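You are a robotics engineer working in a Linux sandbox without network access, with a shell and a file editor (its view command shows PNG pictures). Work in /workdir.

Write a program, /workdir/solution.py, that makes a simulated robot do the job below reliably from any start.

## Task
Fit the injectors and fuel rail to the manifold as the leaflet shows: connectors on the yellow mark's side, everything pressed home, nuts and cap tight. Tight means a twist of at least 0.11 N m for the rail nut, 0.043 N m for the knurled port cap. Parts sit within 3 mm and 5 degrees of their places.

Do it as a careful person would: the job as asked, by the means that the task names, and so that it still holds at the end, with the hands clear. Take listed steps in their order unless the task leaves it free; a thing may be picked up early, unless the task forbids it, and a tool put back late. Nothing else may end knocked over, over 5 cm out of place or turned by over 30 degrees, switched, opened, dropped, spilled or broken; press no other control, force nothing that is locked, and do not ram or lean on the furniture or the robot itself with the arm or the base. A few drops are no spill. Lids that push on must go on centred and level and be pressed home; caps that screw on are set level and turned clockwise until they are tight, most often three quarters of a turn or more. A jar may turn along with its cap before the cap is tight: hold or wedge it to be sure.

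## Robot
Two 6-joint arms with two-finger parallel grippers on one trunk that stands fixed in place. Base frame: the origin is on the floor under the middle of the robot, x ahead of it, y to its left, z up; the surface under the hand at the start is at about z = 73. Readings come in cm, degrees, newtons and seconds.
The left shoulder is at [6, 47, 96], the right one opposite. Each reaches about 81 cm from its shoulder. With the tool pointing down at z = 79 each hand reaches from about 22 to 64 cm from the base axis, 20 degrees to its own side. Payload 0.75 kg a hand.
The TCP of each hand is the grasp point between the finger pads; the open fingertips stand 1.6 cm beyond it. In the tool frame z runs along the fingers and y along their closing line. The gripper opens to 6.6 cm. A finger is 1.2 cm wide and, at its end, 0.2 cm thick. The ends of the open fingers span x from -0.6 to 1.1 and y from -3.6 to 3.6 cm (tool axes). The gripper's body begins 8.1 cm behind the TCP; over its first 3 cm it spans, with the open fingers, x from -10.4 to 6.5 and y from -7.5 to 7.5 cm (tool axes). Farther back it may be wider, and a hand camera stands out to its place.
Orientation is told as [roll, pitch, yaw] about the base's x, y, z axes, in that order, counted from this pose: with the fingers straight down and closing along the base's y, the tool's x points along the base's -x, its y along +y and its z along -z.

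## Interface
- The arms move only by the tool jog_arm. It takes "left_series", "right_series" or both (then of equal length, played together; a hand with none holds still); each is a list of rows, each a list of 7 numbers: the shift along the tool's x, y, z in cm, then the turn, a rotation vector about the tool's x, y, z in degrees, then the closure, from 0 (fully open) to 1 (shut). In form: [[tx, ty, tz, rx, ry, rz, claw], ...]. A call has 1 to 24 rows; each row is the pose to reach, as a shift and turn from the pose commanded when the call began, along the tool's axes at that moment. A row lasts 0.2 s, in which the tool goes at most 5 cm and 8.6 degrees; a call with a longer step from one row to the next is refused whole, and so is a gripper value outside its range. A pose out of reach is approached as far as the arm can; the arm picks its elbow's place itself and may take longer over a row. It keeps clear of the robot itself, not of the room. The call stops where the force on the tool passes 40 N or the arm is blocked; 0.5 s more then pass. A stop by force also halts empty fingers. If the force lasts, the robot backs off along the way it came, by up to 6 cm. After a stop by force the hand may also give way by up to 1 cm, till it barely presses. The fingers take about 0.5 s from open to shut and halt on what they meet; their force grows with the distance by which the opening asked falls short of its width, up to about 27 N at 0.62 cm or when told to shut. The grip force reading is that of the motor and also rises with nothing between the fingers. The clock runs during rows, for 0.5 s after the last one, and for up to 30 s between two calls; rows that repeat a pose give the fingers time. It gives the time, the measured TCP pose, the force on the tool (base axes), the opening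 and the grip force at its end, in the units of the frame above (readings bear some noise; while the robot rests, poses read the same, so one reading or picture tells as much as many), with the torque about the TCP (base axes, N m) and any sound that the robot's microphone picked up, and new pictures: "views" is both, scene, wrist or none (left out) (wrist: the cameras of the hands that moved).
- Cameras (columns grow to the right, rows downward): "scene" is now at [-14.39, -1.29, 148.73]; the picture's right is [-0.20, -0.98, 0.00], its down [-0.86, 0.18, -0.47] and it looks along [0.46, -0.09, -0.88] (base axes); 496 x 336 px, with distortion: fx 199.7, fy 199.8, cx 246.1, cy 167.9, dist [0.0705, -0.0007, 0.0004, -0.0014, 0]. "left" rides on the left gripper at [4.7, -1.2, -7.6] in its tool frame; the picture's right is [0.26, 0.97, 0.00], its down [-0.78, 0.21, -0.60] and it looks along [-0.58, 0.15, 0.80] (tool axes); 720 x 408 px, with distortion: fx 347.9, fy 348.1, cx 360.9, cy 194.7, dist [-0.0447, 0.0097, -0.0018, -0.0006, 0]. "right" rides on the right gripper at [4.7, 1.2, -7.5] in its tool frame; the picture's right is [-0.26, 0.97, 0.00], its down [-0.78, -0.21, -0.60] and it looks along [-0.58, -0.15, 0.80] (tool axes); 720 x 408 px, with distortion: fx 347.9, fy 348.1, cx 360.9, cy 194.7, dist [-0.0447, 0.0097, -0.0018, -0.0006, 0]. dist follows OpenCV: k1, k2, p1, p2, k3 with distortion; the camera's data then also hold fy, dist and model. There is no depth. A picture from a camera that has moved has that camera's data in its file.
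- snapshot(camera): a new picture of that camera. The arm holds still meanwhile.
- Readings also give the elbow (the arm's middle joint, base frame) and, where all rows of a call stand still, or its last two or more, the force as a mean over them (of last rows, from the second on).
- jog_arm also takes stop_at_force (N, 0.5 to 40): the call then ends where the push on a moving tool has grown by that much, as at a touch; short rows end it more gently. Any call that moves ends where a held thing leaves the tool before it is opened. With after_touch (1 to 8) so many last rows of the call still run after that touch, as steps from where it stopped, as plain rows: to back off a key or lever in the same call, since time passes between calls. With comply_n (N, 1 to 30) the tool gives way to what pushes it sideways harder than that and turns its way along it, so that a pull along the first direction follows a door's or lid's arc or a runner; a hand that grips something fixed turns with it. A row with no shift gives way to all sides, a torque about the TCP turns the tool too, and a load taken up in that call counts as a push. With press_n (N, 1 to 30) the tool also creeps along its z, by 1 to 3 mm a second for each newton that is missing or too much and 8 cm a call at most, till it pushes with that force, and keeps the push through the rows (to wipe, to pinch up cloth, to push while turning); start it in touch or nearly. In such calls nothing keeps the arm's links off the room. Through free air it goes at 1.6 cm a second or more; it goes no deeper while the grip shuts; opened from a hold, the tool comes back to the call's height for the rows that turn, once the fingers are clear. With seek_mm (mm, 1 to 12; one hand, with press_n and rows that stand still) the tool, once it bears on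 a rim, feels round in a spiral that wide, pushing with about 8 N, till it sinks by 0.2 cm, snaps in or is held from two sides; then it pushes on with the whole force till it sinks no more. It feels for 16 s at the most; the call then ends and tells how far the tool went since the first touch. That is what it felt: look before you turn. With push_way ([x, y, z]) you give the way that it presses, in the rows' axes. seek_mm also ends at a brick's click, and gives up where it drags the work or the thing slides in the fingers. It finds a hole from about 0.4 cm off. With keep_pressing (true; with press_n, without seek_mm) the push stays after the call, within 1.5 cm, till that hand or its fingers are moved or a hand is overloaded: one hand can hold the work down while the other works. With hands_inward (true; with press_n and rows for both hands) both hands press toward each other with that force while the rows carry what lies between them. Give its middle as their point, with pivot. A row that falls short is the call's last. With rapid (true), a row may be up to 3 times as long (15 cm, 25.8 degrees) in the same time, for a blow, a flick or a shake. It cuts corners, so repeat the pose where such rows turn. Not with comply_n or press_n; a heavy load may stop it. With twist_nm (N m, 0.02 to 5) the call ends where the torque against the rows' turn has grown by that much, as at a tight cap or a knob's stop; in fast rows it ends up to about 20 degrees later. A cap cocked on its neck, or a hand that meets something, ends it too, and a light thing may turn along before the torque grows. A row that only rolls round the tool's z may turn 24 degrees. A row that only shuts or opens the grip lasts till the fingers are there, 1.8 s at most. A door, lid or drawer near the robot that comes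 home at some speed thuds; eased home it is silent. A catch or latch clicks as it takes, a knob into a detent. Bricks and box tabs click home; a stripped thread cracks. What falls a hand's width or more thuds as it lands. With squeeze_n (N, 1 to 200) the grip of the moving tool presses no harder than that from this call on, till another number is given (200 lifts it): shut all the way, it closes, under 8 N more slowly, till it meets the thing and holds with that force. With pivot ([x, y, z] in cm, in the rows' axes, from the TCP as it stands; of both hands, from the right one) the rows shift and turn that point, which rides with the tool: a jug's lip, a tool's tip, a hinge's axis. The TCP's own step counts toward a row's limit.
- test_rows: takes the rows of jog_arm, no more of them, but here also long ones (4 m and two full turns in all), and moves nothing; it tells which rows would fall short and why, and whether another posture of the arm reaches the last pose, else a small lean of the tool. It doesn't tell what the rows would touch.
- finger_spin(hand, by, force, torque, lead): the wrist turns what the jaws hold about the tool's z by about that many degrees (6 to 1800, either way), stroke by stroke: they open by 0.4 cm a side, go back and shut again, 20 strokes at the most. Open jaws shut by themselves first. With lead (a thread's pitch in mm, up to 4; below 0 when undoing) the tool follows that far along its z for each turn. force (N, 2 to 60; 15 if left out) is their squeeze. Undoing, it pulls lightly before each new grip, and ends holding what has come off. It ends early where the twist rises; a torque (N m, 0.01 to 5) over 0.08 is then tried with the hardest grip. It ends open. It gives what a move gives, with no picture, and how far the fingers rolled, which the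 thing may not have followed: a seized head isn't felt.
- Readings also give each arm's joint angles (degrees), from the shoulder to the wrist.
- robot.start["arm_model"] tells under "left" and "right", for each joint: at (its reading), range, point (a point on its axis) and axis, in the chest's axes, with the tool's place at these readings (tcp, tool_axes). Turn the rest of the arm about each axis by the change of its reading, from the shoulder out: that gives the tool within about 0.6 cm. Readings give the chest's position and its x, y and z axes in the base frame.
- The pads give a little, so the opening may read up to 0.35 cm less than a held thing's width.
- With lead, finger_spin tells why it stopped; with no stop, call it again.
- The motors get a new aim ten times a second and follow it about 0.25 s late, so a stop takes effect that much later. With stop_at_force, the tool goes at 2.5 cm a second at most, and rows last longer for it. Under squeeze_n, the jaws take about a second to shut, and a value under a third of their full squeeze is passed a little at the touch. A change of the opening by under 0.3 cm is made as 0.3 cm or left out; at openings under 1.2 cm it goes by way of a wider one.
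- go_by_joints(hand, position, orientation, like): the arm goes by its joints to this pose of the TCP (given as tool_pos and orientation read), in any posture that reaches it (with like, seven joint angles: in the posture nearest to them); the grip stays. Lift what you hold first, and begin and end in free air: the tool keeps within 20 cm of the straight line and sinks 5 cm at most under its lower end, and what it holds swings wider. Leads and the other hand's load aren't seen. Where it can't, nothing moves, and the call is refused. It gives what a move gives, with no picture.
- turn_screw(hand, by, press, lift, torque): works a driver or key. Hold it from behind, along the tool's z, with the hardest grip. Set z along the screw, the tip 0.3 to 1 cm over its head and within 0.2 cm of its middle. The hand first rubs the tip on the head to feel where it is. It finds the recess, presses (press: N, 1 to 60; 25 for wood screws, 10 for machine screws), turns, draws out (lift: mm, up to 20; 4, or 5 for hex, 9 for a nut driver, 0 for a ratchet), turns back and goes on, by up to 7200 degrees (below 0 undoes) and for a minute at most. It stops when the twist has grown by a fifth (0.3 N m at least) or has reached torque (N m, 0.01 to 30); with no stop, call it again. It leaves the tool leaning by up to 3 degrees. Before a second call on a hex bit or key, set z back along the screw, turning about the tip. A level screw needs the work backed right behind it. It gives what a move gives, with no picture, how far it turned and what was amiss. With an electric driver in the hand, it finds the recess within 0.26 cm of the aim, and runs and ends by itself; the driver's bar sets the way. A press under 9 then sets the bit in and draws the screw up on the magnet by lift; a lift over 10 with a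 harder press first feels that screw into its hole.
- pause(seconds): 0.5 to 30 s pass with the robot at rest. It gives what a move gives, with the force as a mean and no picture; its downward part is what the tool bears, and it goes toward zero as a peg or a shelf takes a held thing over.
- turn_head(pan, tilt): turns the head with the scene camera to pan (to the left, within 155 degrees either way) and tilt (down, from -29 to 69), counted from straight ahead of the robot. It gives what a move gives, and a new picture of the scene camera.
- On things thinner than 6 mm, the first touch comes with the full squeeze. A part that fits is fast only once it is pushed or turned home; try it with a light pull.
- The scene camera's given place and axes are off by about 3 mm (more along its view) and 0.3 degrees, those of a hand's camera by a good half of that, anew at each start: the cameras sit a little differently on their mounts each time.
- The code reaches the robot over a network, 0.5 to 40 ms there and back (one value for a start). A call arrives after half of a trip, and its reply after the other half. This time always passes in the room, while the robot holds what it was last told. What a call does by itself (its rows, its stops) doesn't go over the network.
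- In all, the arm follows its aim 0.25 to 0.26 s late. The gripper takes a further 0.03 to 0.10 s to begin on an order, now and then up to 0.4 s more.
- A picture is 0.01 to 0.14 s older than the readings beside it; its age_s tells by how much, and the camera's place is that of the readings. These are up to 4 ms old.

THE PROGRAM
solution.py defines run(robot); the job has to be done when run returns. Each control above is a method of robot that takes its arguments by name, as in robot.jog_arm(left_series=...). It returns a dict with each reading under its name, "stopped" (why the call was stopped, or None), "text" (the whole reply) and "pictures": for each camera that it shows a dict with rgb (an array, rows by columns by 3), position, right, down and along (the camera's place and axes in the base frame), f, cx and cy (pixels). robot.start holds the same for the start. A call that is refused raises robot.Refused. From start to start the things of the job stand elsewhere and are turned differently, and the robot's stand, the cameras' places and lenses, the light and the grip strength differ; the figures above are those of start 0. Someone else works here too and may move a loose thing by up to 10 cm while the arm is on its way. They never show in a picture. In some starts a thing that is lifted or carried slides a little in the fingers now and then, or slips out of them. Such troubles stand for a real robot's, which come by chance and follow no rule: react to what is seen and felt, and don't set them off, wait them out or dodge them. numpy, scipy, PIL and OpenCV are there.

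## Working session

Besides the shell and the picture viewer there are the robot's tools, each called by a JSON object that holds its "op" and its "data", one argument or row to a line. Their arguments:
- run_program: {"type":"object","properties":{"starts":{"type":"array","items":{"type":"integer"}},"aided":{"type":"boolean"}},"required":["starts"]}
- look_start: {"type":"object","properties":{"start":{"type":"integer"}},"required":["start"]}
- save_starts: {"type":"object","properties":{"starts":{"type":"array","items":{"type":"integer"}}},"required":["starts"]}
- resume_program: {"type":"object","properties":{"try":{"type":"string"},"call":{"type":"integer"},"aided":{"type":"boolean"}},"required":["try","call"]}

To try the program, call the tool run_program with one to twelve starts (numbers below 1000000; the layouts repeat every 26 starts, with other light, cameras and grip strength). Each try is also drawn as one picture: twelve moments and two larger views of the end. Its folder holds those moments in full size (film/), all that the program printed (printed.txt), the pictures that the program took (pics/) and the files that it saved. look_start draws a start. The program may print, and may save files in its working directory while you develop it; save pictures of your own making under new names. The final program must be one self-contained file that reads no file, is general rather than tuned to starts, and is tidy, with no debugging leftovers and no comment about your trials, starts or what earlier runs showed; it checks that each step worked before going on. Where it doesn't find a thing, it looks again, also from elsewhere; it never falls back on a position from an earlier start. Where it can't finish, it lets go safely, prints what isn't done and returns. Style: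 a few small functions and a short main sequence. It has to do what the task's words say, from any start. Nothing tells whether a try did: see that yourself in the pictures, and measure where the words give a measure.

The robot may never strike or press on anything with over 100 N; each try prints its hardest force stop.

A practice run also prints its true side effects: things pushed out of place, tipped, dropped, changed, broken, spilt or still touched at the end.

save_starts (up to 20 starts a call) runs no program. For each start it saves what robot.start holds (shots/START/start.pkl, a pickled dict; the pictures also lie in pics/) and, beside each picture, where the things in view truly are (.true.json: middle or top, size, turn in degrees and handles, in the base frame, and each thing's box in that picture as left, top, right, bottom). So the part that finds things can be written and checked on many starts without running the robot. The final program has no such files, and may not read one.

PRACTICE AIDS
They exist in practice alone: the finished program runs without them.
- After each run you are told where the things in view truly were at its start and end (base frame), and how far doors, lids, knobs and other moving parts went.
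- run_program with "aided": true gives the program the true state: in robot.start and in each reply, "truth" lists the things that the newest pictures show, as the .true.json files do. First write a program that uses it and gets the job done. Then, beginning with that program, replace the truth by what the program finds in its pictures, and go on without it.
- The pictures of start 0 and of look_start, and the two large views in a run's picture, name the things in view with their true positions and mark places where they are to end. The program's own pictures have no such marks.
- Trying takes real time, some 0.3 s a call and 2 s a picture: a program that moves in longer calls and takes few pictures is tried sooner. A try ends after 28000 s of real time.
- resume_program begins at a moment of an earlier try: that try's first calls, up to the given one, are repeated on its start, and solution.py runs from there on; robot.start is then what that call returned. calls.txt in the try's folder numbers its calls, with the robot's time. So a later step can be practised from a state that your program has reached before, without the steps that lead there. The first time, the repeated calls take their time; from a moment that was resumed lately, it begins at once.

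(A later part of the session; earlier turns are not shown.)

```bash
cd /workdir && cat src/e_arm.py src/f_bench.py
```

```text
# ---------------------------------------------------------------- an arm with its hand and camera

LIMITS = np.array([(-120, 120), (-95, 66), (24, 170), (-135, 135), (10, 122), (-172, 172)])
PLAY = np.array([0.12, 0.9, 0.35, 0.15, 0.2, 0.15])      # how far each joint trails its aim
STIFFNESS = np.array([1, 4, 3.3, 0.45, 1.2, 0.2])      # N m for each degree
UPPER_ARM, FOREARM, HAND = at(5.955, 0, 30), at(0, 0, 30), at(0, 0, 19.98)
WIDE = 6.6
TOUCH = 11      # an upward force that the joints' friction does not explain


def finger_hulls(opening):
    """Convex pieces of the two fingers, as the hand's camera sees them."""
    blade = [(0.87, 0.04, 1.78), (-0.12, 0, 1.66), (-2.54, 0.67, -5), (2.07, 2.95, -4.5), (-2.54, 3.5, -5),
             (2.4, 0.6, -4.5)]
    hump = [(x, y, z) for x, z in ((3.2, -4.9), (3.5, -5.7), (3, -6.7), (0, -7), (0, -5)) for y in (0.6, 3)]
    return [np.add(piece, (0, opening / 2, 0)) * (1, side, 1) for piece in (blade, hump) for side in (1, -1)]


def finger_shape(opening):
    s = Shape(0.15)
    for a, b, c, d in (blade[:4] for blade in finger_hulls(opening)[:2]):
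        for start, end in ((a, b), (b, b + 0.7 * (c - b)), (a, a + 0.6 * (d - a))):
            s.line(start, end)
    return s


@lru_cache
def hand_balls(opening):
    """Balls that fill the hand, with a margin that grows away from the fingertips: their middles and radii."""
    balls = []
    for back in (0.1, 0.4, 0.7, 1.1, 1.6, 2.2, 3, 4, 5.2, 6.6, 8):
        r = min(0.08 + 0.18 * back, 1.5)
        low, high = -0.12 - 0.36 * back + 0.8 * r, 0.87 + 0.24 * back + (back > 6) * 0.8 - 0.8 * r
        for x, side in product(np.linspace(low, high, 3), (1, -1)):
            balls.append((x, side * (opening / 2 + r + 0.08 * back), TIP_Z - back, r + 0.06 * back))
    balls += [(x, y, z, 2.8) for x, y, z in product(np.linspace(-8.7, 4.8, 5), np.linspace(-5.8, 5.8, 4), (-9.8, -13))]
    balls += [(0, 0, z, 5.5) for z in (-17, -22)]
    return np.array(balls)[:, :3], np.array(balls)[:, 3]


class Arm:
    def __init__(self, robot, side, things):
        self.robot, self.side, self.things = robot, side, things
        self.sign = 1 if side == "left" else -1
        self.shoulder = np.array([6, 47 * self.sign, 96.0])
        self.errors = np.zeros(18)      # of the joints' zeros, the shoulder's place and the tool's
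        self.sightings = []
        self.opening, self.held, self.grip = WIDE, None, EYE
        self.read(robot.start)
        self.aim = self.read_pose
        self.mount = inv(self.read_pose) @ View(robot.start["pictures"][side]).pose

    # ------------------------------------------------ kinematics

    def forward(self, q, errors=np.zeros(18)):
        a = np.moveaxis(q + errors[:6], -1, 0)
        return (at(self.shoulder) @ twist(errors[6:12]) @ rz(a[0]) @ ry(a[1]) @ UPPER_ARM @ ry(a[2]) @ FOREARM
                @ rz(a[3]) @ ry(a[4]) @ rz(a[5]) @ HAND @ twist(errors[12:]))

    def backward(self, T, errors=np.zeros(18)):
        """Joint angles for a pose; where it is out of reach, the elbow comes out straight."""
        T = inv(at(self.shoulder) @ twist(errors[6:12])) @ T @ inv(HAND @ twist(errors[12:]))
        x, y, z = np.moveaxis(T[..., :3, 3], -1, 0)
        upper, crook, fore = np.hypot(5.955, 30), np.arctan2(5.955, 30), FOREARM[2, 3]
        bend = np.arccos(np.clip((x * x + y * y + z * z - upper ** 2 - fore ** 2) / (2 * upper * fore), -1, 1))
        rise = np.arctan2(np.hypot(x, y), z) - np.arctan2(fore * np.sin(bend), upper + fore * np.cos(bend))
        q = [np.degrees(a) for a in (np.arctan2(y, x), rise - crook, bend + crook)]
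        M = ry(-q[1] - q[2]) @ rz(-q[0]) @ T
        q += [np.degrees(np.arctan2(M[..., 1, 2], M[..., 0, 2])), tilt_of(M),
              np.degrees(np.arctan2(M[..., 2, 1], -M[..., 2, 0]))]
        return np.stack(q, -1) - errors[:6]

    def joints(self, T):
        return self.backward(T, self.errors)

    def margin(self, T):
        """Degrees left to the nearest joint limit; negative if the pose cannot be taken."""
        q = self.joints(T)
        return np.minimum(q - LIMITS[:, 0], LIMITS[:, 1] - q).min(-1)

    @property
    def pose(self):
        return self.forward(self.q, self.errors)

    def room(self, poses, opening=None, skip=(), cap=3.0):
        """The gap that the hand, with what it holds, has at each pose."""
        points, radii = hand_balls(round(self.opening if opening is None else opening, 1))
        if self.held and self.held not in skip:
            load = carry(inv(self.grip), self.held.shape.skin[0][:80])
            points, radii = np.r_[points, load], np.r_[radii, np.zeros(len(load))]
        things = [t for t in self.things if t is not self.held and t not in skip]
        return clearance(things, carry(poses, points), radii, cap)

    # ------------------------------------------------ moves

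    def read(self, reply):
        self.reply = reply
        roll, pitch, yaw = reply[self.side + "_orientation"]
        self.read_pose = at(reply[self.side + "_tool_pos"]) @ rz(yaw) @ ry(pitch) @ rx(roll) @ DOWN
        self.q = self.backward(self.read_pose)
        self.width, self.force = reply[self.side + "_grip_width"], np.array(reply[self.side + "_contact_force"])

    def send(self, aims, claw=None, **options):
        """One call that takes the commanded pose through these aims."""
        claw = (1.0 if self.held else 1 - self.opening / WIDE) if claw is None else claw
        steps = inv(self.aim) @ aims
        rows = np.c_[steps[:, :3, 3], rotation_of(steps), np.full(len(aims), claw)]
        self.read(self.robot.jog_arm(**{self.side + "_series": rows.tolist()}, **options))
        note(None, self.side, aims[-1], self.q)
        self.aim = self.read_pose if self.reply["stopped"] or "press_n" in options else aims[-1]

    def nudge(self, *shifts, **options):
        """Shift the commanded pose, row by row, without turning it."""
        self.send(at(np.array(shifts)) @ self.aim, **options)

    def follow(self, path, pace=3.5, **options):
        """Take the joints along a dense path, with each aim a little ahead to make up for friction."""
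        aims, changes = [self.backward(self.aim)], np.diff(np.r_[[self.q], path], axis=0)
        lead = aims[0] - self.q
        for q, change in zip(path, changes):
            lead = np.clip(lead + 12 * PLAY * change, -PLAY, PLAY)
            aims.append(q + lead)
        poses = self.forward(np.array(aims))
        steps = inv(poses[:-1]) @ poses[1:]
        effort = np.cumsum(np.maximum(np.linalg.norm(steps[:, :3, 3], axis=1) / pace,
                                      np.linalg.norm(rotation_of(steps), axis=1) / min(7.5, 4 * pace)))
        marks = np.linspace(0, effort[-1], int(effort[-1]) + 2)[1:]
        aims = np.array([np.interp(marks, np.r_[0, effort], joint) for joint in np.transpose(aims)]).T
        for part in np.array_split(self.forward(aims), (len(aims) + 23) // 24):
            self.send(part, **options)
            if self.reply["stopped"]:
                return
        self.aim = self.forward(aims[-1] + 0.5 * (np.abs(lead) == PLAY) * (self.q - path[-1]))

    def slide(self, T, pace=1.5, **options):
        """Move the tool in a straight line."""
        start, share = self.pose, np.linspace(0, 1, 21)[1:, None]
        way = np.r_[rotation_of(T @ inv(start)), T[:3, 3] - start[:3, 3]]
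        path = twist(share * way, start[:3, 3]) @ start
        if self.margin(path).min() < min(self.margin(start), 0) - 6:
            raise Trouble(f"the {self.side} arm cannot reach that far")
        self.follow(self.joints(path), pace, **options)

    def settle(self, T, within=0.07):
        """Come down to the pose again and again, each joint from one side, till the readings agree with it.

        Where the hand bears on something, it stays just above that.
        """
        if apart(self.pose[:3, 3], T[:3, 3]) > 0.9 or np.abs(self.joints(T) - self.q).max() > 3:
            self.slide(T)
        trail = []
        for gain in (0.9, 0.5, 0.4, 0.3, 0.3):
            goal = self.joints(T)
            side = np.where(self.joints(lifted(-1, T)) > goal - 0.03, 1, -1)
            back = side * (2 * PLAY + (0.3, 0.7, 0.4, 0.3, 0.3, 0.2))
            self.send(self.forward(goal + side * PLAY - np.outer((1, 1, 0.4, 0), back)))
            miss = (self.pose - T)[:3, 3]
            if self.force[2] > TOUCH or self.reply["stopped"]:
                T = lifted(miss[2] + 0.1, T)
                trail.append(-self.force[2])
                continue
            self.aim = at(gain * miss) @ self.aim
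            trail.append(np.linalg.norm(miss * (1, 1, 0.5)))
            if trail[-1] < within:
                break
        note("settle", np.array(trail))

    def push(self, point, force, give):
        """Push straight down at a point of the hand or its load, which may sink by give; tells if it snapped in."""
        start, aim, idle = self.pose, self.backward(self.aim), np.clip(self.force[2], 2, 6)
        levers = np.degrees(carry(self.forward(self.q + 0.01 * np.eye(6), self.errors) @ inv(start), point) - point)
        wanted, trail = 0, []
        for _ in range(12):
            wanted += min(4, force + idle - self.force[2])
            sunk = np.clip(start[2, 3] - self.pose[2, 3] + 0.15, 0, give)
            level = aim + self.joints(lifted(-sunk, start)) - self.joints(start)
            self.send(self.forward(np.tile(level - wanted * levers[:, 2] / STIFFNESS, (3, 1))))
            trail.append((self.force[2] - idle, start[2, 3] - self.pose[2, 3]))
            snapped = self.heard("snap", "click")
            if snapped or self.reply["stopped"] or self.force[2] - idle > force - 1 or np.linalg.norm(self.force) > 35:
                break
        note("push", idle, *np.array(trail).T, (self.pose - start)[:2, 3], self.force)
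        if not self.reply["stopped"]:
            self.send(self.forward(level - np.outer((0.6, 0.2, 0), wanted * levers[:, 2] / STIFFNESS)))
        return snapped

    def heard(self, *sounds):
        return any(line.startswith("heard") and sound in line
                   for line in self.reply["text"].splitlines() for sound in sounds)

    def travel(self, T, opening=None):
        """Rise clear of things, then go to a pose by the joints, lifting the arm over whatever is in the way."""
        opening = opening or self.opening
        rises = lifted(np.arange(0, 13, 1.5), self.pose)
        rises = rises[:max(1, np.argmin(np.r_[self.margin(rises) > -3, False]))]
        k = self.room(rises, max(self.opening, opening), cap=1.5).round(2).argmax()
        if k:
            self.slide(rises[k])
        goal, lift = self.joints(T), np.array([0, -7, 0, 0, 0, 0])
        need = min(2.5, *self.room(np.array([self.pose, T]), opening)) - 0.2
        routes = []
        for up, down in sorted(product(range(6), repeat=2), key=sum):
            stops = [self.q, self.q + up * lift, goal + down * lift, goal]
            path = np.concatenate([np.linspace(a, b, int(np.abs(b - a).max() / 1.5) + 2)[1:]
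                                   for a, b in zip(stops, stops[1:])])
            routes.append((self.room(self.forward(path, self.errors), opening).min(), path))
            if routes[-1][0] > need:
                break
        room, path = max(routes, key=lambda route: route[0])
        if room < 1: note("travel room", room, need)
        if room < min(need, 0.3):
            raise Trouble(f"the {self.side} arm has no free way")
        self.opening = opening
        self.follow(path, 2.5 if self.held else 3.5)
        if self.reply["stopped"]:
            raise Trouble(f"the {self.side} arm was stopped: {self.reply['stopped']}")

    def swing(self, centre, angle, rise=0.0, **options):
        """Turn the tool about the upright line through a point."""
        share = np.linspace(0, 1, 25)[1:, None]
        self.follow(self.joints(twist(share * (0, 0, angle, 0, 0, rise), centre) @ self.pose), 2, **options)

    def fingers(self, opening, squeeze=200):
        """Open to this width, or with 0 shut with this force."""
        self.opening = opening
        self.send(np.array([self.aim] * 4), 1 - opening / WIDE, squeeze_n=squeeze)
        self.opening = opening or self.width

    def effort(self, poses, opening, skip=()):
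        """How awkward it is to work at each tool pose; infinite if it cannot be done."""
        cost = np.full(poses.shape[:-2], np.inf)
        good = poses[..., 2, 2] < -0.5
        T = poses[good]
        margin = np.min([self.margin(T), self.margin(at(0, 0, 3) @ T), self.margin(T @ at(0, 0, -5))], 0)
        room = np.full(len(T), -1.0)
        if (margin > 0).any():
            room[margin > 0] = self.room(T[margin > 0], opening, skip, 0.4)
        cost[good] = np.where(room > -0.15, np.maximum(1 - margin / 20, 0) ** 2 + 8 * (0.4 - room) ** 2, np.inf)
        return cost

    def stroke_effort(self, poses, opening, skip, count):
        """The worst effort on the way from each pose through the next count poses, which go round in a circle."""
        cost = self.effort(poses, opening, skip)
        if count:
            q = self.joints(poses)
            cost += (np.abs(np.roll(q, -1, -3) - q).max(-1) / 45) ** 4
        return np.max([np.roll(cost, -k, -2) for k in range(count + 1)], 0)

    def park(self):
        self.travel(at(27, 55 * self.sign, 103) @ DOWN, WIDE)

    # ------------------------------------------------ looking

    def snap(self):
        view = View(self.robot.snapshot(camera=self.side)["pictures"][self.side])
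        view.pose = self.pose @ self.mount
        view.free = view.without(finger_hulls(self.width), self.pose)
        view.q = self.q
        return view

    def viewpoints(self, point, distance, least_room=2.5):
        """Tool poses from which the camera has the point in clear sight, just past the fingertips."""
        lean, aside, roll = grid((-20, 0, 18, 35, 50), (-20, 0, 20), range(-180, 180, 45))
        toward = point - self.shoulder
        poses = rz(np.degrees(np.arctan2(toward[1], toward[0]))) @ ry(-lean) @ rx(aside) @ DOWN @ rz(roll)
        eye = self.mount[:3, 3]
        poses = at(point) @ poses @ at(-eye - distance * unit((PAD_X, 0, 3.0) - eye))
        eyes = carry(poses, eye)
        poses = poses[(self.margin(poses) > 3) & (unit(eyes - point)[:, 2] > 0.55)]
        if len(poses):
            poses = poses[self.room(poses, WIDE, cap=least_room + 1) > least_room]
        return poses

    def fit_mount(self, views):
        """Find how the camera truly sits on the hand, from where it shows the open fingers."""
        for view in views:
            view.pose, view.free = self.mount, np.ones_like(view.free)
        fingers, _ = fit_edges(views, finger_shape(WIDE), EYE, (0.17, 0.17), self.mount[:3, 3],
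                               reaches=(24, 16, 10, 6, 4, 3))
        self.mount = inv(fingers) @ self.mount

    def sight(self, view, manifold):
        """Learn the arm's errors from where a picture shows the manifold."""
        T, tool, known = manifold.pose, self.forward(view.q, self.errors)[:3, 3], len(self.sightings)
        view.pose = self.forward(view.q, self.errors) @ self.mount
        if known < 4:
            turns = np.r_[[(0, 0, 0)], grid(*[np.linspace(-8, 8, 21)] * 3).T] / (1 if known < 2 else 2)
            poses = at(tool) @ turn(turns) @ at(-tool) @ T
            T = poses[edge_scores(view, manifold.shape, poses).argmax()]
        T, match = fit_edges([view], manifold.shape, T, (2, 0.7), tool, reaches=(12, 8, 5, 3, 3))
        points = view.outline(manifold.shape, T)[0]
        if match < 0.5 or len(points) < 200:
            return match
        points = points[RANDOM.permutation(len(points))[:20]]
        self.sightings.append((view.q, carry(manifold.pose @ inv(T), points), unit(carry(inv(view.pose), points))))
        q, points, rays = map(np.array, zip(*self.sightings))
        doubt = np.repeat((1, 4, 0.5, 1.5, 0.1, 0.15), 3)

        def misfit(errors):
            seen = unit(carry(inv(self.forward(q, errors) @ self.mount), points))
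            return np.r_[(seen - rays).ravel() / 0.005, errors / doubt]

        self.errors = least_squares(misfit, self.errors, loss="soft_l1").x
        return match


# ---------------------------------------------------------------- getting to know the bench

class Bench:
    """The robot, its arms and all that it knows to be on the table."""

    def __init__(self, robot):
        self.robot, self.things = robot, [base_plate()]
        self.arms = [Arm(robot, side, self.things) for side in ("left", "right")]
        self.busy = None

    def all(self, kind):
        return [thing for thing in self.things if thing.kind is kind]

    @property
    def manifold(self):
        return self.all(MANIFOLD)[0]

    def use(self, arm):
        """Only one arm is over the table at a time."""
        if self.busy not in (None, arm):
            self.busy.park()
        self.busy = arm
        return arm

    def overview(self):
        """Find the big things with the head's camera."""
        for arm in self.arms:
            arm.park()
        for pan, tilt in ((0, 50), (-12, 44), (12, 56)):
            views = [View(self.robot.turn_head(pan=pan, tilt=tilt)["pictures"]["scene"])]
            T, match = find_manifold(views)
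            if match > 0.56:
                self.things.append(Thing(MANIFOLD, T, True))
                L, score = find_leaflet(views, self.manifold)
                note("overview", T[:3, 3], match, L[:3, 3], yaw_of(L), score)
                self.things.append(Thing(LEAFLET, L, True))
                return views
        raise Trouble("the manifold was not found")

    def calibrate(self, arm):
        """Look at the manifold in many postures, to learn where the hand truly is."""
        self.use(arm)
        targets = carry(self.manifold.pose, grid((2,), (0, 6 * arm.sign), (4,)).T)
        poses = np.concatenate([arm.viewpoints(target, 30, 6) for target in targets])
        q = arm.joints(poses) * (1, 1, 1, 1.5, 1.5, 0.7)
        novelty, views = 1000 - apart(q, np.median(q, 0)), []
        while len(arm.sightings) < 9:
            if len(views) > 16:
                raise Trouble(f"the {arm.side} camera does not make out the manifold")
            k = novelty.argmax()
            novelty = np.minimum(novelty, apart(q, q[k]))
            arm.travel(poses[k], WIDE)
            views.append(arm.snap())
            if len(views) == 1:
                arm.fit_mount([arm.snap()])
            match = arm.sight(views[-1], self.manifold)
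            LOGGED.append(round(float(match), 2))
        note(arm.side, LOGGED, arm.errors[:12]); LOGGED.clear()
        return views

    def scan(self, arm, views):
        """Add pictures until this arm's half of the table has been seen twice over."""
        self.use(arm)
        cells = grid(np.arange(23, 78, 3), np.arange(0, 62, 3) * arm.sign, (TABLE + 1,)).T
        cells = cells[(apart(cells[:, :2], arm.shoulder[:2]) < 78) & (clearance(self.things, cells[:, None], np.zeros(1)) > 0.5)]
        poses = np.concatenate([arm.viewpoints(cell, 34) for cell in cells[::9]])
        probe = arm.snap()

        def shown(camera):
            probe.pose = camera
            seen = probe.sees(cells) & (apart(cells, probe.eye) < 50) & (unit(probe.eye - cells)[:, 2] > 0.5)
            return seen

        sights = np.array([shown(T @ arm.mount) for T in poses])
        counts = np.zeros(len(cells))
        for _ in range(12):
            gains = sights @ np.select([counts == 0, counts == 1], [1, 0.4])
            k = gains.argmax()
            if gains[k] < 8:
                break
            arm.travel(poses[k], WIDE)
            views.append(arm.snap())
            counts += shown(views[-1].pose) & ~hidden(cells, views[-1].eye, self.things)
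            sights[apart(poses[:, :3, 3], poses[k, :3, 3]) < 6] = False

    def survey(self):
        self.overview()
        views = []
        for arm in self.arms:
            own = self.calibrate(arm)
            for view in own:
                view.pose = arm.forward(view.q, arm.errors) @ arm.mount
            self.scan(arm, own)
            views += own
        for kind in LOOSE:
            found = find(kind, views, self.things)
            note("find", kind.name, len(self.all(kind)), np.sort([f[1] for f in found])[::-1][:6])

    def others(self, thing):
        return [other for other in self.things if other is not thing]

    def look(self, point, distance, skip=None, count=2):
        """Close pictures of a point from different sides, by the arm that is nearest to it."""
        for arm in sorted(self.arms, key=lambda a: apart(a.shoulder, point) - 12 * (a is self.busy)):
            poses = arm.viewpoints(point, distance)
            eyes = carry(poses, arm.mount[:3, 3])
            clear = np.array([not hidden(point[None], eye, self.others(skip), 0.4)[0] for eye in eyes], bool)
            if clear.sum() > 5:
                break
        self.use(arm)
        rays, views = unit(eyes - point), []
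        cost = 100 * (1 - rays[:, 2]) + 200 * ~clear
        for _ in range(count):
            k = (cost + 0.3 * np.abs(arm.joints(poses) - arm.q).max(1)).argmin()
            arm.travel(poses[k], WIDE)
            views.append(arm.snap())
            cost += 300 * np.maximum(0.6 - apart(rays, rays[k]), 0)
        return views

    def inspect(self, thing):
        kind = thing.kind
        views = self.look(thing.middle, 14 + 0.5 * kind.size, thing)
        thing.pose, score = locate(kind, views, carry(thing.pose, kind.patch[0]), self.others(thing))
        note("inspect", kind.name, score, thing.pose[:3, 3], tilt_of(thing.pose))
```

```bash
cd /workdir && cat src/g_plan.py src/h_handle.py src/i_steps.py
```

```text
# ---------------------------------------------------------------- choosing arm and grip

SPINS = rz(np.arange(0, -360, -15))
SLACK = 1.0     # how much wider than a thing the fingers open


def stopovers(thing, things):
    """Free places where the thing could be put down on the table."""
    kind, n = thing.kind, 1500
    poses = at(RANDOM.uniform((25, -45, 0), (58, 45, 0), (n, 3)) * RANDOM.choice([(1, 1, 1), (1, 0.3, 1)], n)) \
        @ rz(RANDOM.uniform(0, 360, n)) @ kind.resting[RANDOM.integers(len(kind.rests), size=n)]
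    if kind in (INJECTOR, REGULATOR):
        poses = poses[tilt_of(poses) > 45]
    points = carry(poses, kind.shape.skin[0][:60])
    others = [t for t in things if t is not thing]
    free = clearance(others, points * (1, 1, 0) + (TABLE + 1.5) * UP, np.zeros(60), floor=-99) > 2.4
    return poses[free & (points[..., 0].min(1) > 24)][:60 if kind.is_round else 150]


@dataclass
class Move:
    arm: Arm
    opening: float
    source: np.ndarray      # the thing's pose now; a round thing may count as turned about its axis
    grip: np.ndarray
    target: np.ndarray
    is_last: bool


def plan(arms, thing, goals, penalties=0.0, stroke=0):
    """The next move that brings the thing to one of the goal poses, by way of the table if need be.

    Each goal may have a penalty; from the goal, the hand is to have room for a clockwise stroke of so many degrees.
    """
    kind, holds = thing.kind, [*thing.kind.holds, *thing.kind.spare_holds]
    grips = np.concatenate([hold.grips for hold in holds])
    which = np.concatenate([[k] * len(hold.grips) for k, hold in enumerate(holds)])
    spins = SPINS if kind.is_round else EYE[None]

    def efforts(poses, skip=(), count=0, extra=0.0):
        """For each row of poses, each arm and each grip: the least effort, and the pose that has it."""
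        costs = np.stack([np.concatenate([
            arm.stroke_effort(poses[:, :, None] @ hold.grips, hold.width + SLACK, skip, count)
            for hold in holds], 2) for arm in arms], 2) + np.reshape(extra, (-1, 1, 1))
        return costs.min(1), costs.argmin(1)

    here, there = (thing.pose @ spins)[None], goals[None]
    (take, take_as), (put, put_as) = efforts(here), efforts(there, [thing], stroke // 15, penalties)
    pads = carry(grips, (PAD_X, 0, 1.2))
    fuss = 0.1 * pads[:, 1] ** 2 * (kind is RAIL)
    askew = 1 + grips[:, 2, 2] + 5 * (1 - unit(carry(grips, arms[0].mount[:3, 3]) - pads)[:, 2])
    put = np.where(which < len(kind.holds), put + fuss + askew, np.inf)
    if (take + put).min() > 3:
        stops = stopovers(thing, arms[0].things)[:, None] @ spins[::2]
        costs, costs_as = efforts(stops, [thing])
        costs, onward = costs + fuss, put[0]
        for _ in range(3):
            values = 3 + (costs + onward).min((1, 2))[:, None, None]
            onward = np.minimum(put[0], (costs + values).min(0))
        put, put_as, there = np.r_[put, costs + values], np.r_[put_as, costs_as], [*there, *stops]
    total = take + put
    k, a, g = np.unravel_index(total.argmin(), total.shape)
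    if np.isinf(total.min()):
        raise Trouble(f"there is no way to get hold of the {kind.name}")
    note("plan", kind.name, arms[a].side, "direct" if k == 0 else "relay", "cost", take[0, a, g], put[k, a, g], "pitch", 180 - tilt_of(grips[g]), "top", bool(grips[g][2, 0] > 0), "hold", which[g])
    return Move(arms[a], holds[which[g]].width + SLACK, here[0, take_as[0, a, g]], grips[g],
                there[k][put_as[k, a, g]], k == 0)


def plan_stroke(bench, thing, hold, angle):
    """A grip from which an upright thing can be turned by this angle or a good part of it, and that part."""
    grips, opening = hold.grips[hold.grips[:, 2, 2] < -0.65], hold.width + SLACK
    poses = at(thing.pose[:3, 3]) @ SPINS[::-int(np.sign(angle)), None] @ grips
    for count in range(min(8, int(abs(angle) / 15) + 1), 0, -1):
        costs = np.array([arm.stroke_effort(poses, opening, [thing], count) + 0.1 * (arm is not bench.busy)
                          for arm in bench.arms]) + 0.5 * (1 + grips[:, 2, 2])
        if costs.min() < 0.5 + 3 / count:
            a, k, g = np.unravel_index(costs.argmin(), costs.shape)
            note("stroke", bench.arms[a].side, costs.min(), 180 - tilt_of(grips[g]), count)
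            move = Move(bench.arms[a], opening, thing.pose, inv(thing.pose) @ poses[k, g], thing.pose, True)
            return move, np.clip(angle, -15 * count, 15 * count)
    raise Trouble(f"no hand has room to turn the {thing.kind.name}")


# ---------------------------------------------------------------- taking, carrying and setting down

def grasp(bench, thing, move):
    """Take hold of the thing, aiming by close pictures."""
    arm, kind = bench.use(move.arm), thing.kind
    thing.pose = move.source
    arm.travel(thing.pose @ move.grip @ at(0, 0, -5), move.opening)
    views = []
    for near in (at(0, 0, -1.5), EYE):
        views.append(arm.snap())
        T, match = fit_edges(views, kind.shape, thing.pose, (1, 0.15), blockers=bench.others(thing))
        note("hover", match, T[:3, 3] - thing.pose[:3, 3], rotation_of(T @ inv(thing.pose)))
        thing.pose = T
        arm.slide(lifted(0.6, thing.pose @ move.grip @ near))
    close_on(arm, thing.pose @ move.grip, kind.squeeze)
    off = inv(move.grip) @ inv(thing.pose) @ arm.pose
    note("shut", arm.width, arm.reply[arm.side + "_grip_force"], off[:3, 3], rotation_of(off))
    arm.held, arm.grip = thing, move.grip @ at(off[:3, 3] * (1, 0, 1)) @ ry(rotation_of(off)[1])


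def sense_grip(arm, view):
    """Correct how the thing sits in the fingers."""
    thing = arm.held
    frame = at(carry(arm.grip, (PAD_X, 0, 1.3))) @ rz(yaw_of(arm.grip @ rz(90)) - 90)
    view.pose = inv(frame) @ arm.grip @ arm.mount
    T, match = fit_edges([view], thing.shape, inv(frame), (1, 3, 2, 0.12, 0.05, 0.12), np.zeros(3))
    note("in hand", match, (T @ frame)[:3, 3], rotation_of(T @ frame))
    arm.grip = inv(frame @ T) @ arm.grip
    thing.pose, view.pose = arm.pose @ inv(arm.grip), arm.pose @ arm.mount


def sense_shift(bench, view, kind, place):
    """How far what bears this kind of thing is seen from where the arm's readings put it, about this place."""
    base = bench.all(RAIL if kind in (REGULATOR, CAP) else MANIFOLD)[0]
    T, match = fit_edges([view], base.shape, base.pose, (0.3, 0.15), place, bench.others(base))
    shift = T @ inv(base.pose)
    note("manifold", match, carry(shift, place) - place, rotation_of(shift))
    return shift if match > 0.35 else EYE


def let_go(arm, opening, rise=3):
    thing, arm.held = arm.held, None
    thing.pose = arm.pose @ inv(arm.grip)
    arm.fingers(opening)
    arm.slide(lifted(rise, arm.pose))


def lay(arm, move):
    """Put the held thing down on the table."""
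    arm.travel(lifted(3, move.target @ arm.grip))
    sense_grip(arm, arm.snap())
    arm.settle(lifted(0.6, move.target @ arm.grip), 0.2)
    arm.nudge(-0.4 * UP, -0.75 * UP)
    let_go(arm, move.opening)


def fetch(bench, kind, goals, **wishes):
    """Get a loose thing of this kind into a hand that can bring it to one of the goal poses."""
    thing = min((t for t in bench.all(kind) if not t.fitted), key=lambda t: apart(t.middle, goals[0, :3, 3]))
    for _ in range(5):
        bench.inspect(thing)
        move = plan(bench.arms, thing, goals, **wishes)
        grasp(bench, thing, move)
        move.arm.slide(lifted(3, move.arm.pose))
        if move.is_last:
            return move
        lay(move.arm, move)
    raise Trouble(f"the {kind.name} could not be got into a useful grip")


def hover(bench, move, entry, heights):
    """Bring the held thing over its seat, which it meets at the height entry; gives the seat as it is seen."""
    arm = move.arm
    for height in heights:
        view = arm.snap()
        sense_grip(arm, view)
        target = sense_shift(bench, view, arm.held.kind, move.target[:3, 3] + entry * UP) @ move.target
        tell(arm.held.kind.name, arm.held.middle, arm.held)
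        arm.settle(lifted(entry + height, target @ arm.grip), 0.2 if height > 0.6 else 0.07)
    return target


def lower(bench, move, entry, depth):
    """Lower the held thing onto its seat, which it meets at the height entry, down to the height depth."""
    arm, peck = move.arm, min(entry - depth, 0.75)
    arm.travel(lifted(entry + 3, move.target @ arm.grip))
    for attempt in range(6):
        target = hover(bench, move, entry, (1.0, 0.3)[attempt > 0:])
        arm.nudge(*np.outer(np.linspace(0, peck + 0.45, 7)[1:], -UP))
        sense_grip(arm, arm.snap())
        left = (arm.held.pose - target)[:3, 3]
        note("lowered", left, arm.force)
        if left[2] < entry - peck / 2:
            if left[2] > depth + 0.2:
                arm.slide(lifted(depth - left[2], arm.pose), 0.5)
            return target
        arm.slide(lifted(entry + 0.5, target @ arm.grip))
    raise Trouble(f"the {arm.held.kind.name} does not go onto its seat")


def start_thread(bench, move, entry):
    """Set the held thing on its thread and turn it till it holds against a light pull."""
    arm = move.arm
    arm.travel(lifted(entry + 3, move.target @ arm.grip))
    for attempt in range(6):
        target = hover(bench, move, entry, (1.2, 0.5)[attempt > 0:])
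        arm.nudge(*np.outer(np.linspace(0.2, 1.6, 8), -UP))
        state(arm, "set down", target @ arm.grip); arm.snap(); tell(arm.held.kind.name, target[:3, 3])
        arm.swing(target[:3, 3], -60, -0.2)
        height = arm.pose[2, 3]
        state(arm, "swung"); arm.snap(); tell(arm.held.kind.name, target[:3, 3])
        arm.slide(lifted(1, arm.pose), 0.3)
        state(arm, "pulled"); arm.snap(); tell(arm.held.kind.name, target[:3, 3])
        if arm.pose[2, 3] < height + 0.3:
            return arm.slide(lifted(height - arm.pose[2, 3], arm.pose))
        arm.slide(lifted(1, arm.pose))
        arm.swing(target[:3, 3], 60)
    raise Trouble(f"the {arm.held.kind.name} does not catch its thread")


def reach_over(bench, thing, move):
    """Bring the open hand over a thing that sits on the manifold; gives the thing's pose as it is seen."""
    arm = bench.use(move.arm)
    arm.travel(lifted(3, thing.pose @ move.grip), move.opening)
    view = arm.snap()
    return sense_shift(bench, view, thing.kind, thing.middle) @ thing.pose, view


def close_on(arm, T, squeeze=200):
    arm.settle(lifted(0.6, T), 0.3)
    arm.settle(T, 0.1)
    arm.fingers(0, squeeze)


def screw_down(bench, thing, way, pitch, torque):
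    """Turn the thing clockwise in strokes till it has resisted twice; it has this way to go."""
    move, angle = plan_stroke(bench, thing, thing.kind.holds[0], -120)
    arm, (home, _) = move.arm, reach_over(bench, thing, move)
    turned = resisted = 0
    while resisted < 2 and turned < 360 * (way / pitch + 3):
        T = lifted(max(way - pitch * turned / 360, 0), home @ move.grip)
        close_on(arm, T)
        w = arm.width
        arm.held, arm.grip = thing, move.grip
        arm.swing(home[:3, 3], angle, twist_nm=torque)
        arm.held, stroke = None, -yaw_of(arm.pose @ inv(T))
        turned, resisted = turned + stroke, (resisted + 1 if arm.reply["stopped"] else 0)
        note("stroke", turned, w, arm.width, arm.reply[arm.side + "_wrist_torque"] @ arm.pose[:3, 2], (carry(arm.pose @ inv(T), home[:3, 3]) - home[:3, 3]), (arm.reply["stopped"] or "")[30:80])
        arm.fingers(move.opening)
        arm.snap(); tell(thing.kind.name, thing.middle)
        arm.swing(home[:3, 3], stroke, 0.6)


def press_top(bench, thing, point, opening, force):
    """Press on a point on top of the thing with the corners of the fingertips."""
    poses = at(point) @ SPINS[:, None] @ PRESSING
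    costs = np.array([arm.effort(poses, opening, [thing]) + 0.3 * (arm is not bench.busy)
                      + 0.003 * np.abs(arm.joints(poses) - arm.q).max(-1) for arm in bench.arms])
    a, k, g = np.unravel_index(costs.argmin(), costs.shape)
    arm, T = bench.use(bench.arms[a]), poses[k, g]
    arm.travel(lifted(2.5, T), opening + 2)
    T = sense_shift(bench, arm.snap(), thing.kind, point) @ T
    arm.fingers(opening)
    arm.settle(lifted(0.8, T))
    arm.nudge(-0.2 * UP, -0.4 * UP)
    arm.push(carry(arm.pose @ inv(T), point), force, 0.5)
    height = (arm.pose - T)[2, 3]
    note("pressed", height, "tilt", 180 - tilt_of(T))
    arm.slide(lifted(2.5, T))
    return height


PRESSING = np.array([ry(-lean) @ DOWN @ rz(roll) @ at(-PAD_X - 0.45 * np.cos(np.radians(roll)), 0, -TIP_Z)
                     for lean in (8, 16, 24, 32, 40) for roll in (0, 180)])


# ---------------------------------------------------------------- the steps of the leaflet

SEAL_SEAT, INJECTOR_SEAT, RAIL_SEAT = 3.77, 3.1, 8.8


def fit_seal(bench, port):
    seat = bench.manifold.pose @ port @ at(0, 0, SEAL_SEAT)
    move = fetch(bench, SEAL, seat @ SPINS)
    seal = move.arm.held
    lower(bench, move, PORT_TOP - SEAL_SEAT, 0.2)
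    let_go(move.arm, move.opening)
    seal.pose, seal.fitted = seat, True
    press_top(bench, seal, carry(seat, (0, 0, 1.08)), 1.1, 25)
    bench.busy.fingers(4); bench.busy.snap(); tell("seal", seal.middle, seal)


def fit_injector(bench, port):
    seat = bench.manifold.pose @ port @ at(0, 0, INJECTOR_SEAT)
    move = fetch(bench, INJECTOR, seat @ SPINS, penalties=np.abs(yaw_of(SPINS)).clip(0, 15) / 8 + np.abs(yaw_of(SPINS)) / 200)
    arm = move.arm
    injector = arm.held
    note("yaw", yaw_of(move.target))
    lower(bench, move, 1.75, 0.45)
    for _ in range(10):
        view = arm.snap()
        sense_grip(arm, view)
        target = sense_shift(bench, view, INJECTOR, seat[:3, 3]) @ seat
        angle = yaw_of(inv(injector.pose) @ target)
        tell("injector", injector.middle, injector)
        note("to turn", angle, (injector.pose - target)[:3, 3])
        if abs(angle) < 1.2:
            break
        if abs(angle) > 10:
            let_go(arm, move.opening)
            arm.snap(); tell("injector", injector.middle, injector)
            move, angle = plan_stroke(bench, injector, Hold(at(0, 0, 6.3), 1.25), angle)
            grasp(bench, injector, move)
            arm = move.arm
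        arm.swing(injector.pose[:3, 3], angle)
    arm.push(carry(arm.pose @ inv(arm.grip), (0, 0, 0)), 25, 0.7)
    note("left", (arm.pose @ inv(arm.grip) - target)[:3, 3])
    let_go(arm, move.opening)
    injector.pose, injector.fitted = seat, True
    arm.snap(); tell("injector", injector.middle, injector)


def fit_spacer(bench, stud):
    seat = bench.manifold.pose @ stud @ at(0, 0, POST_TOP)
    move = fetch(bench, SPACER, seat @ SPINS)
    spacer = move.arm.held
    lower(bench, move, STUD_TOP - POST_TOP, 0.3)
    let_go(move.arm, move.opening)
    spacer.pose, spacer.fitted = seat, True
    move.arm.snap(); tell("spacer", spacer.middle, spacer)


def fit_nut(bench, stud):
    seat = bench.manifold.pose @ stud @ at(0, 0, RAIL_SEAT + RAIL_TOP)
    move = fetch(bench, NUT, seat @ SPINS, stroke=60)
    nut = move.arm.held
    start_thread(bench, move, STUD_TOP - RAIL_SEAT - RAIL_TOP)
    let_go(move.arm, move.opening)
    nut.pose, nut.fitted = seat, True
    checkpoint(bench, "nut started")
    screw_down(bench, nut, 0.66, 0.125, 0.15)


def fit_regulator(bench):
    seat = bench.manifold.pose @ at(0, -RAIL_END, RAIL_SEAT + 3.3)
    move = fetch(bench, REGULATOR, seat @ SPINS)
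    arm = move.arm
    regulator = arm.held
    target = lower(bench, move, 1.3, 0.5)
    arm.snap(); tell("regulator", regulator.middle, regulator)
    arm.push(carry(arm.pose @ inv(arm.grip), (0, 0, 0)), 28, 0.7)
    note("left", (arm.pose @ inv(arm.grip) - target)[:3, 3])
    let_go(arm, move.opening)
    regulator.pose, regulator.fitted = seat, True
    arm.snap(); tell("regulator", regulator.middle, regulator)


def fit_cap(bench):
    seat = bench.manifold.pose @ at(0, RAIL_END, RAIL_SEAT + 3.7)
    move = fetch(bench, CAP, seat @ SPINS, stroke=60)
    cap = move.arm.held
    start_thread(bench, move, 1.0)
    let_go(move.arm, move.opening)
    cap.pose, cap.fitted = seat, True
    checkpoint(bench, "cap started")
    screw_down(bench, cap, 0.4, 0.1, 0.07)
```

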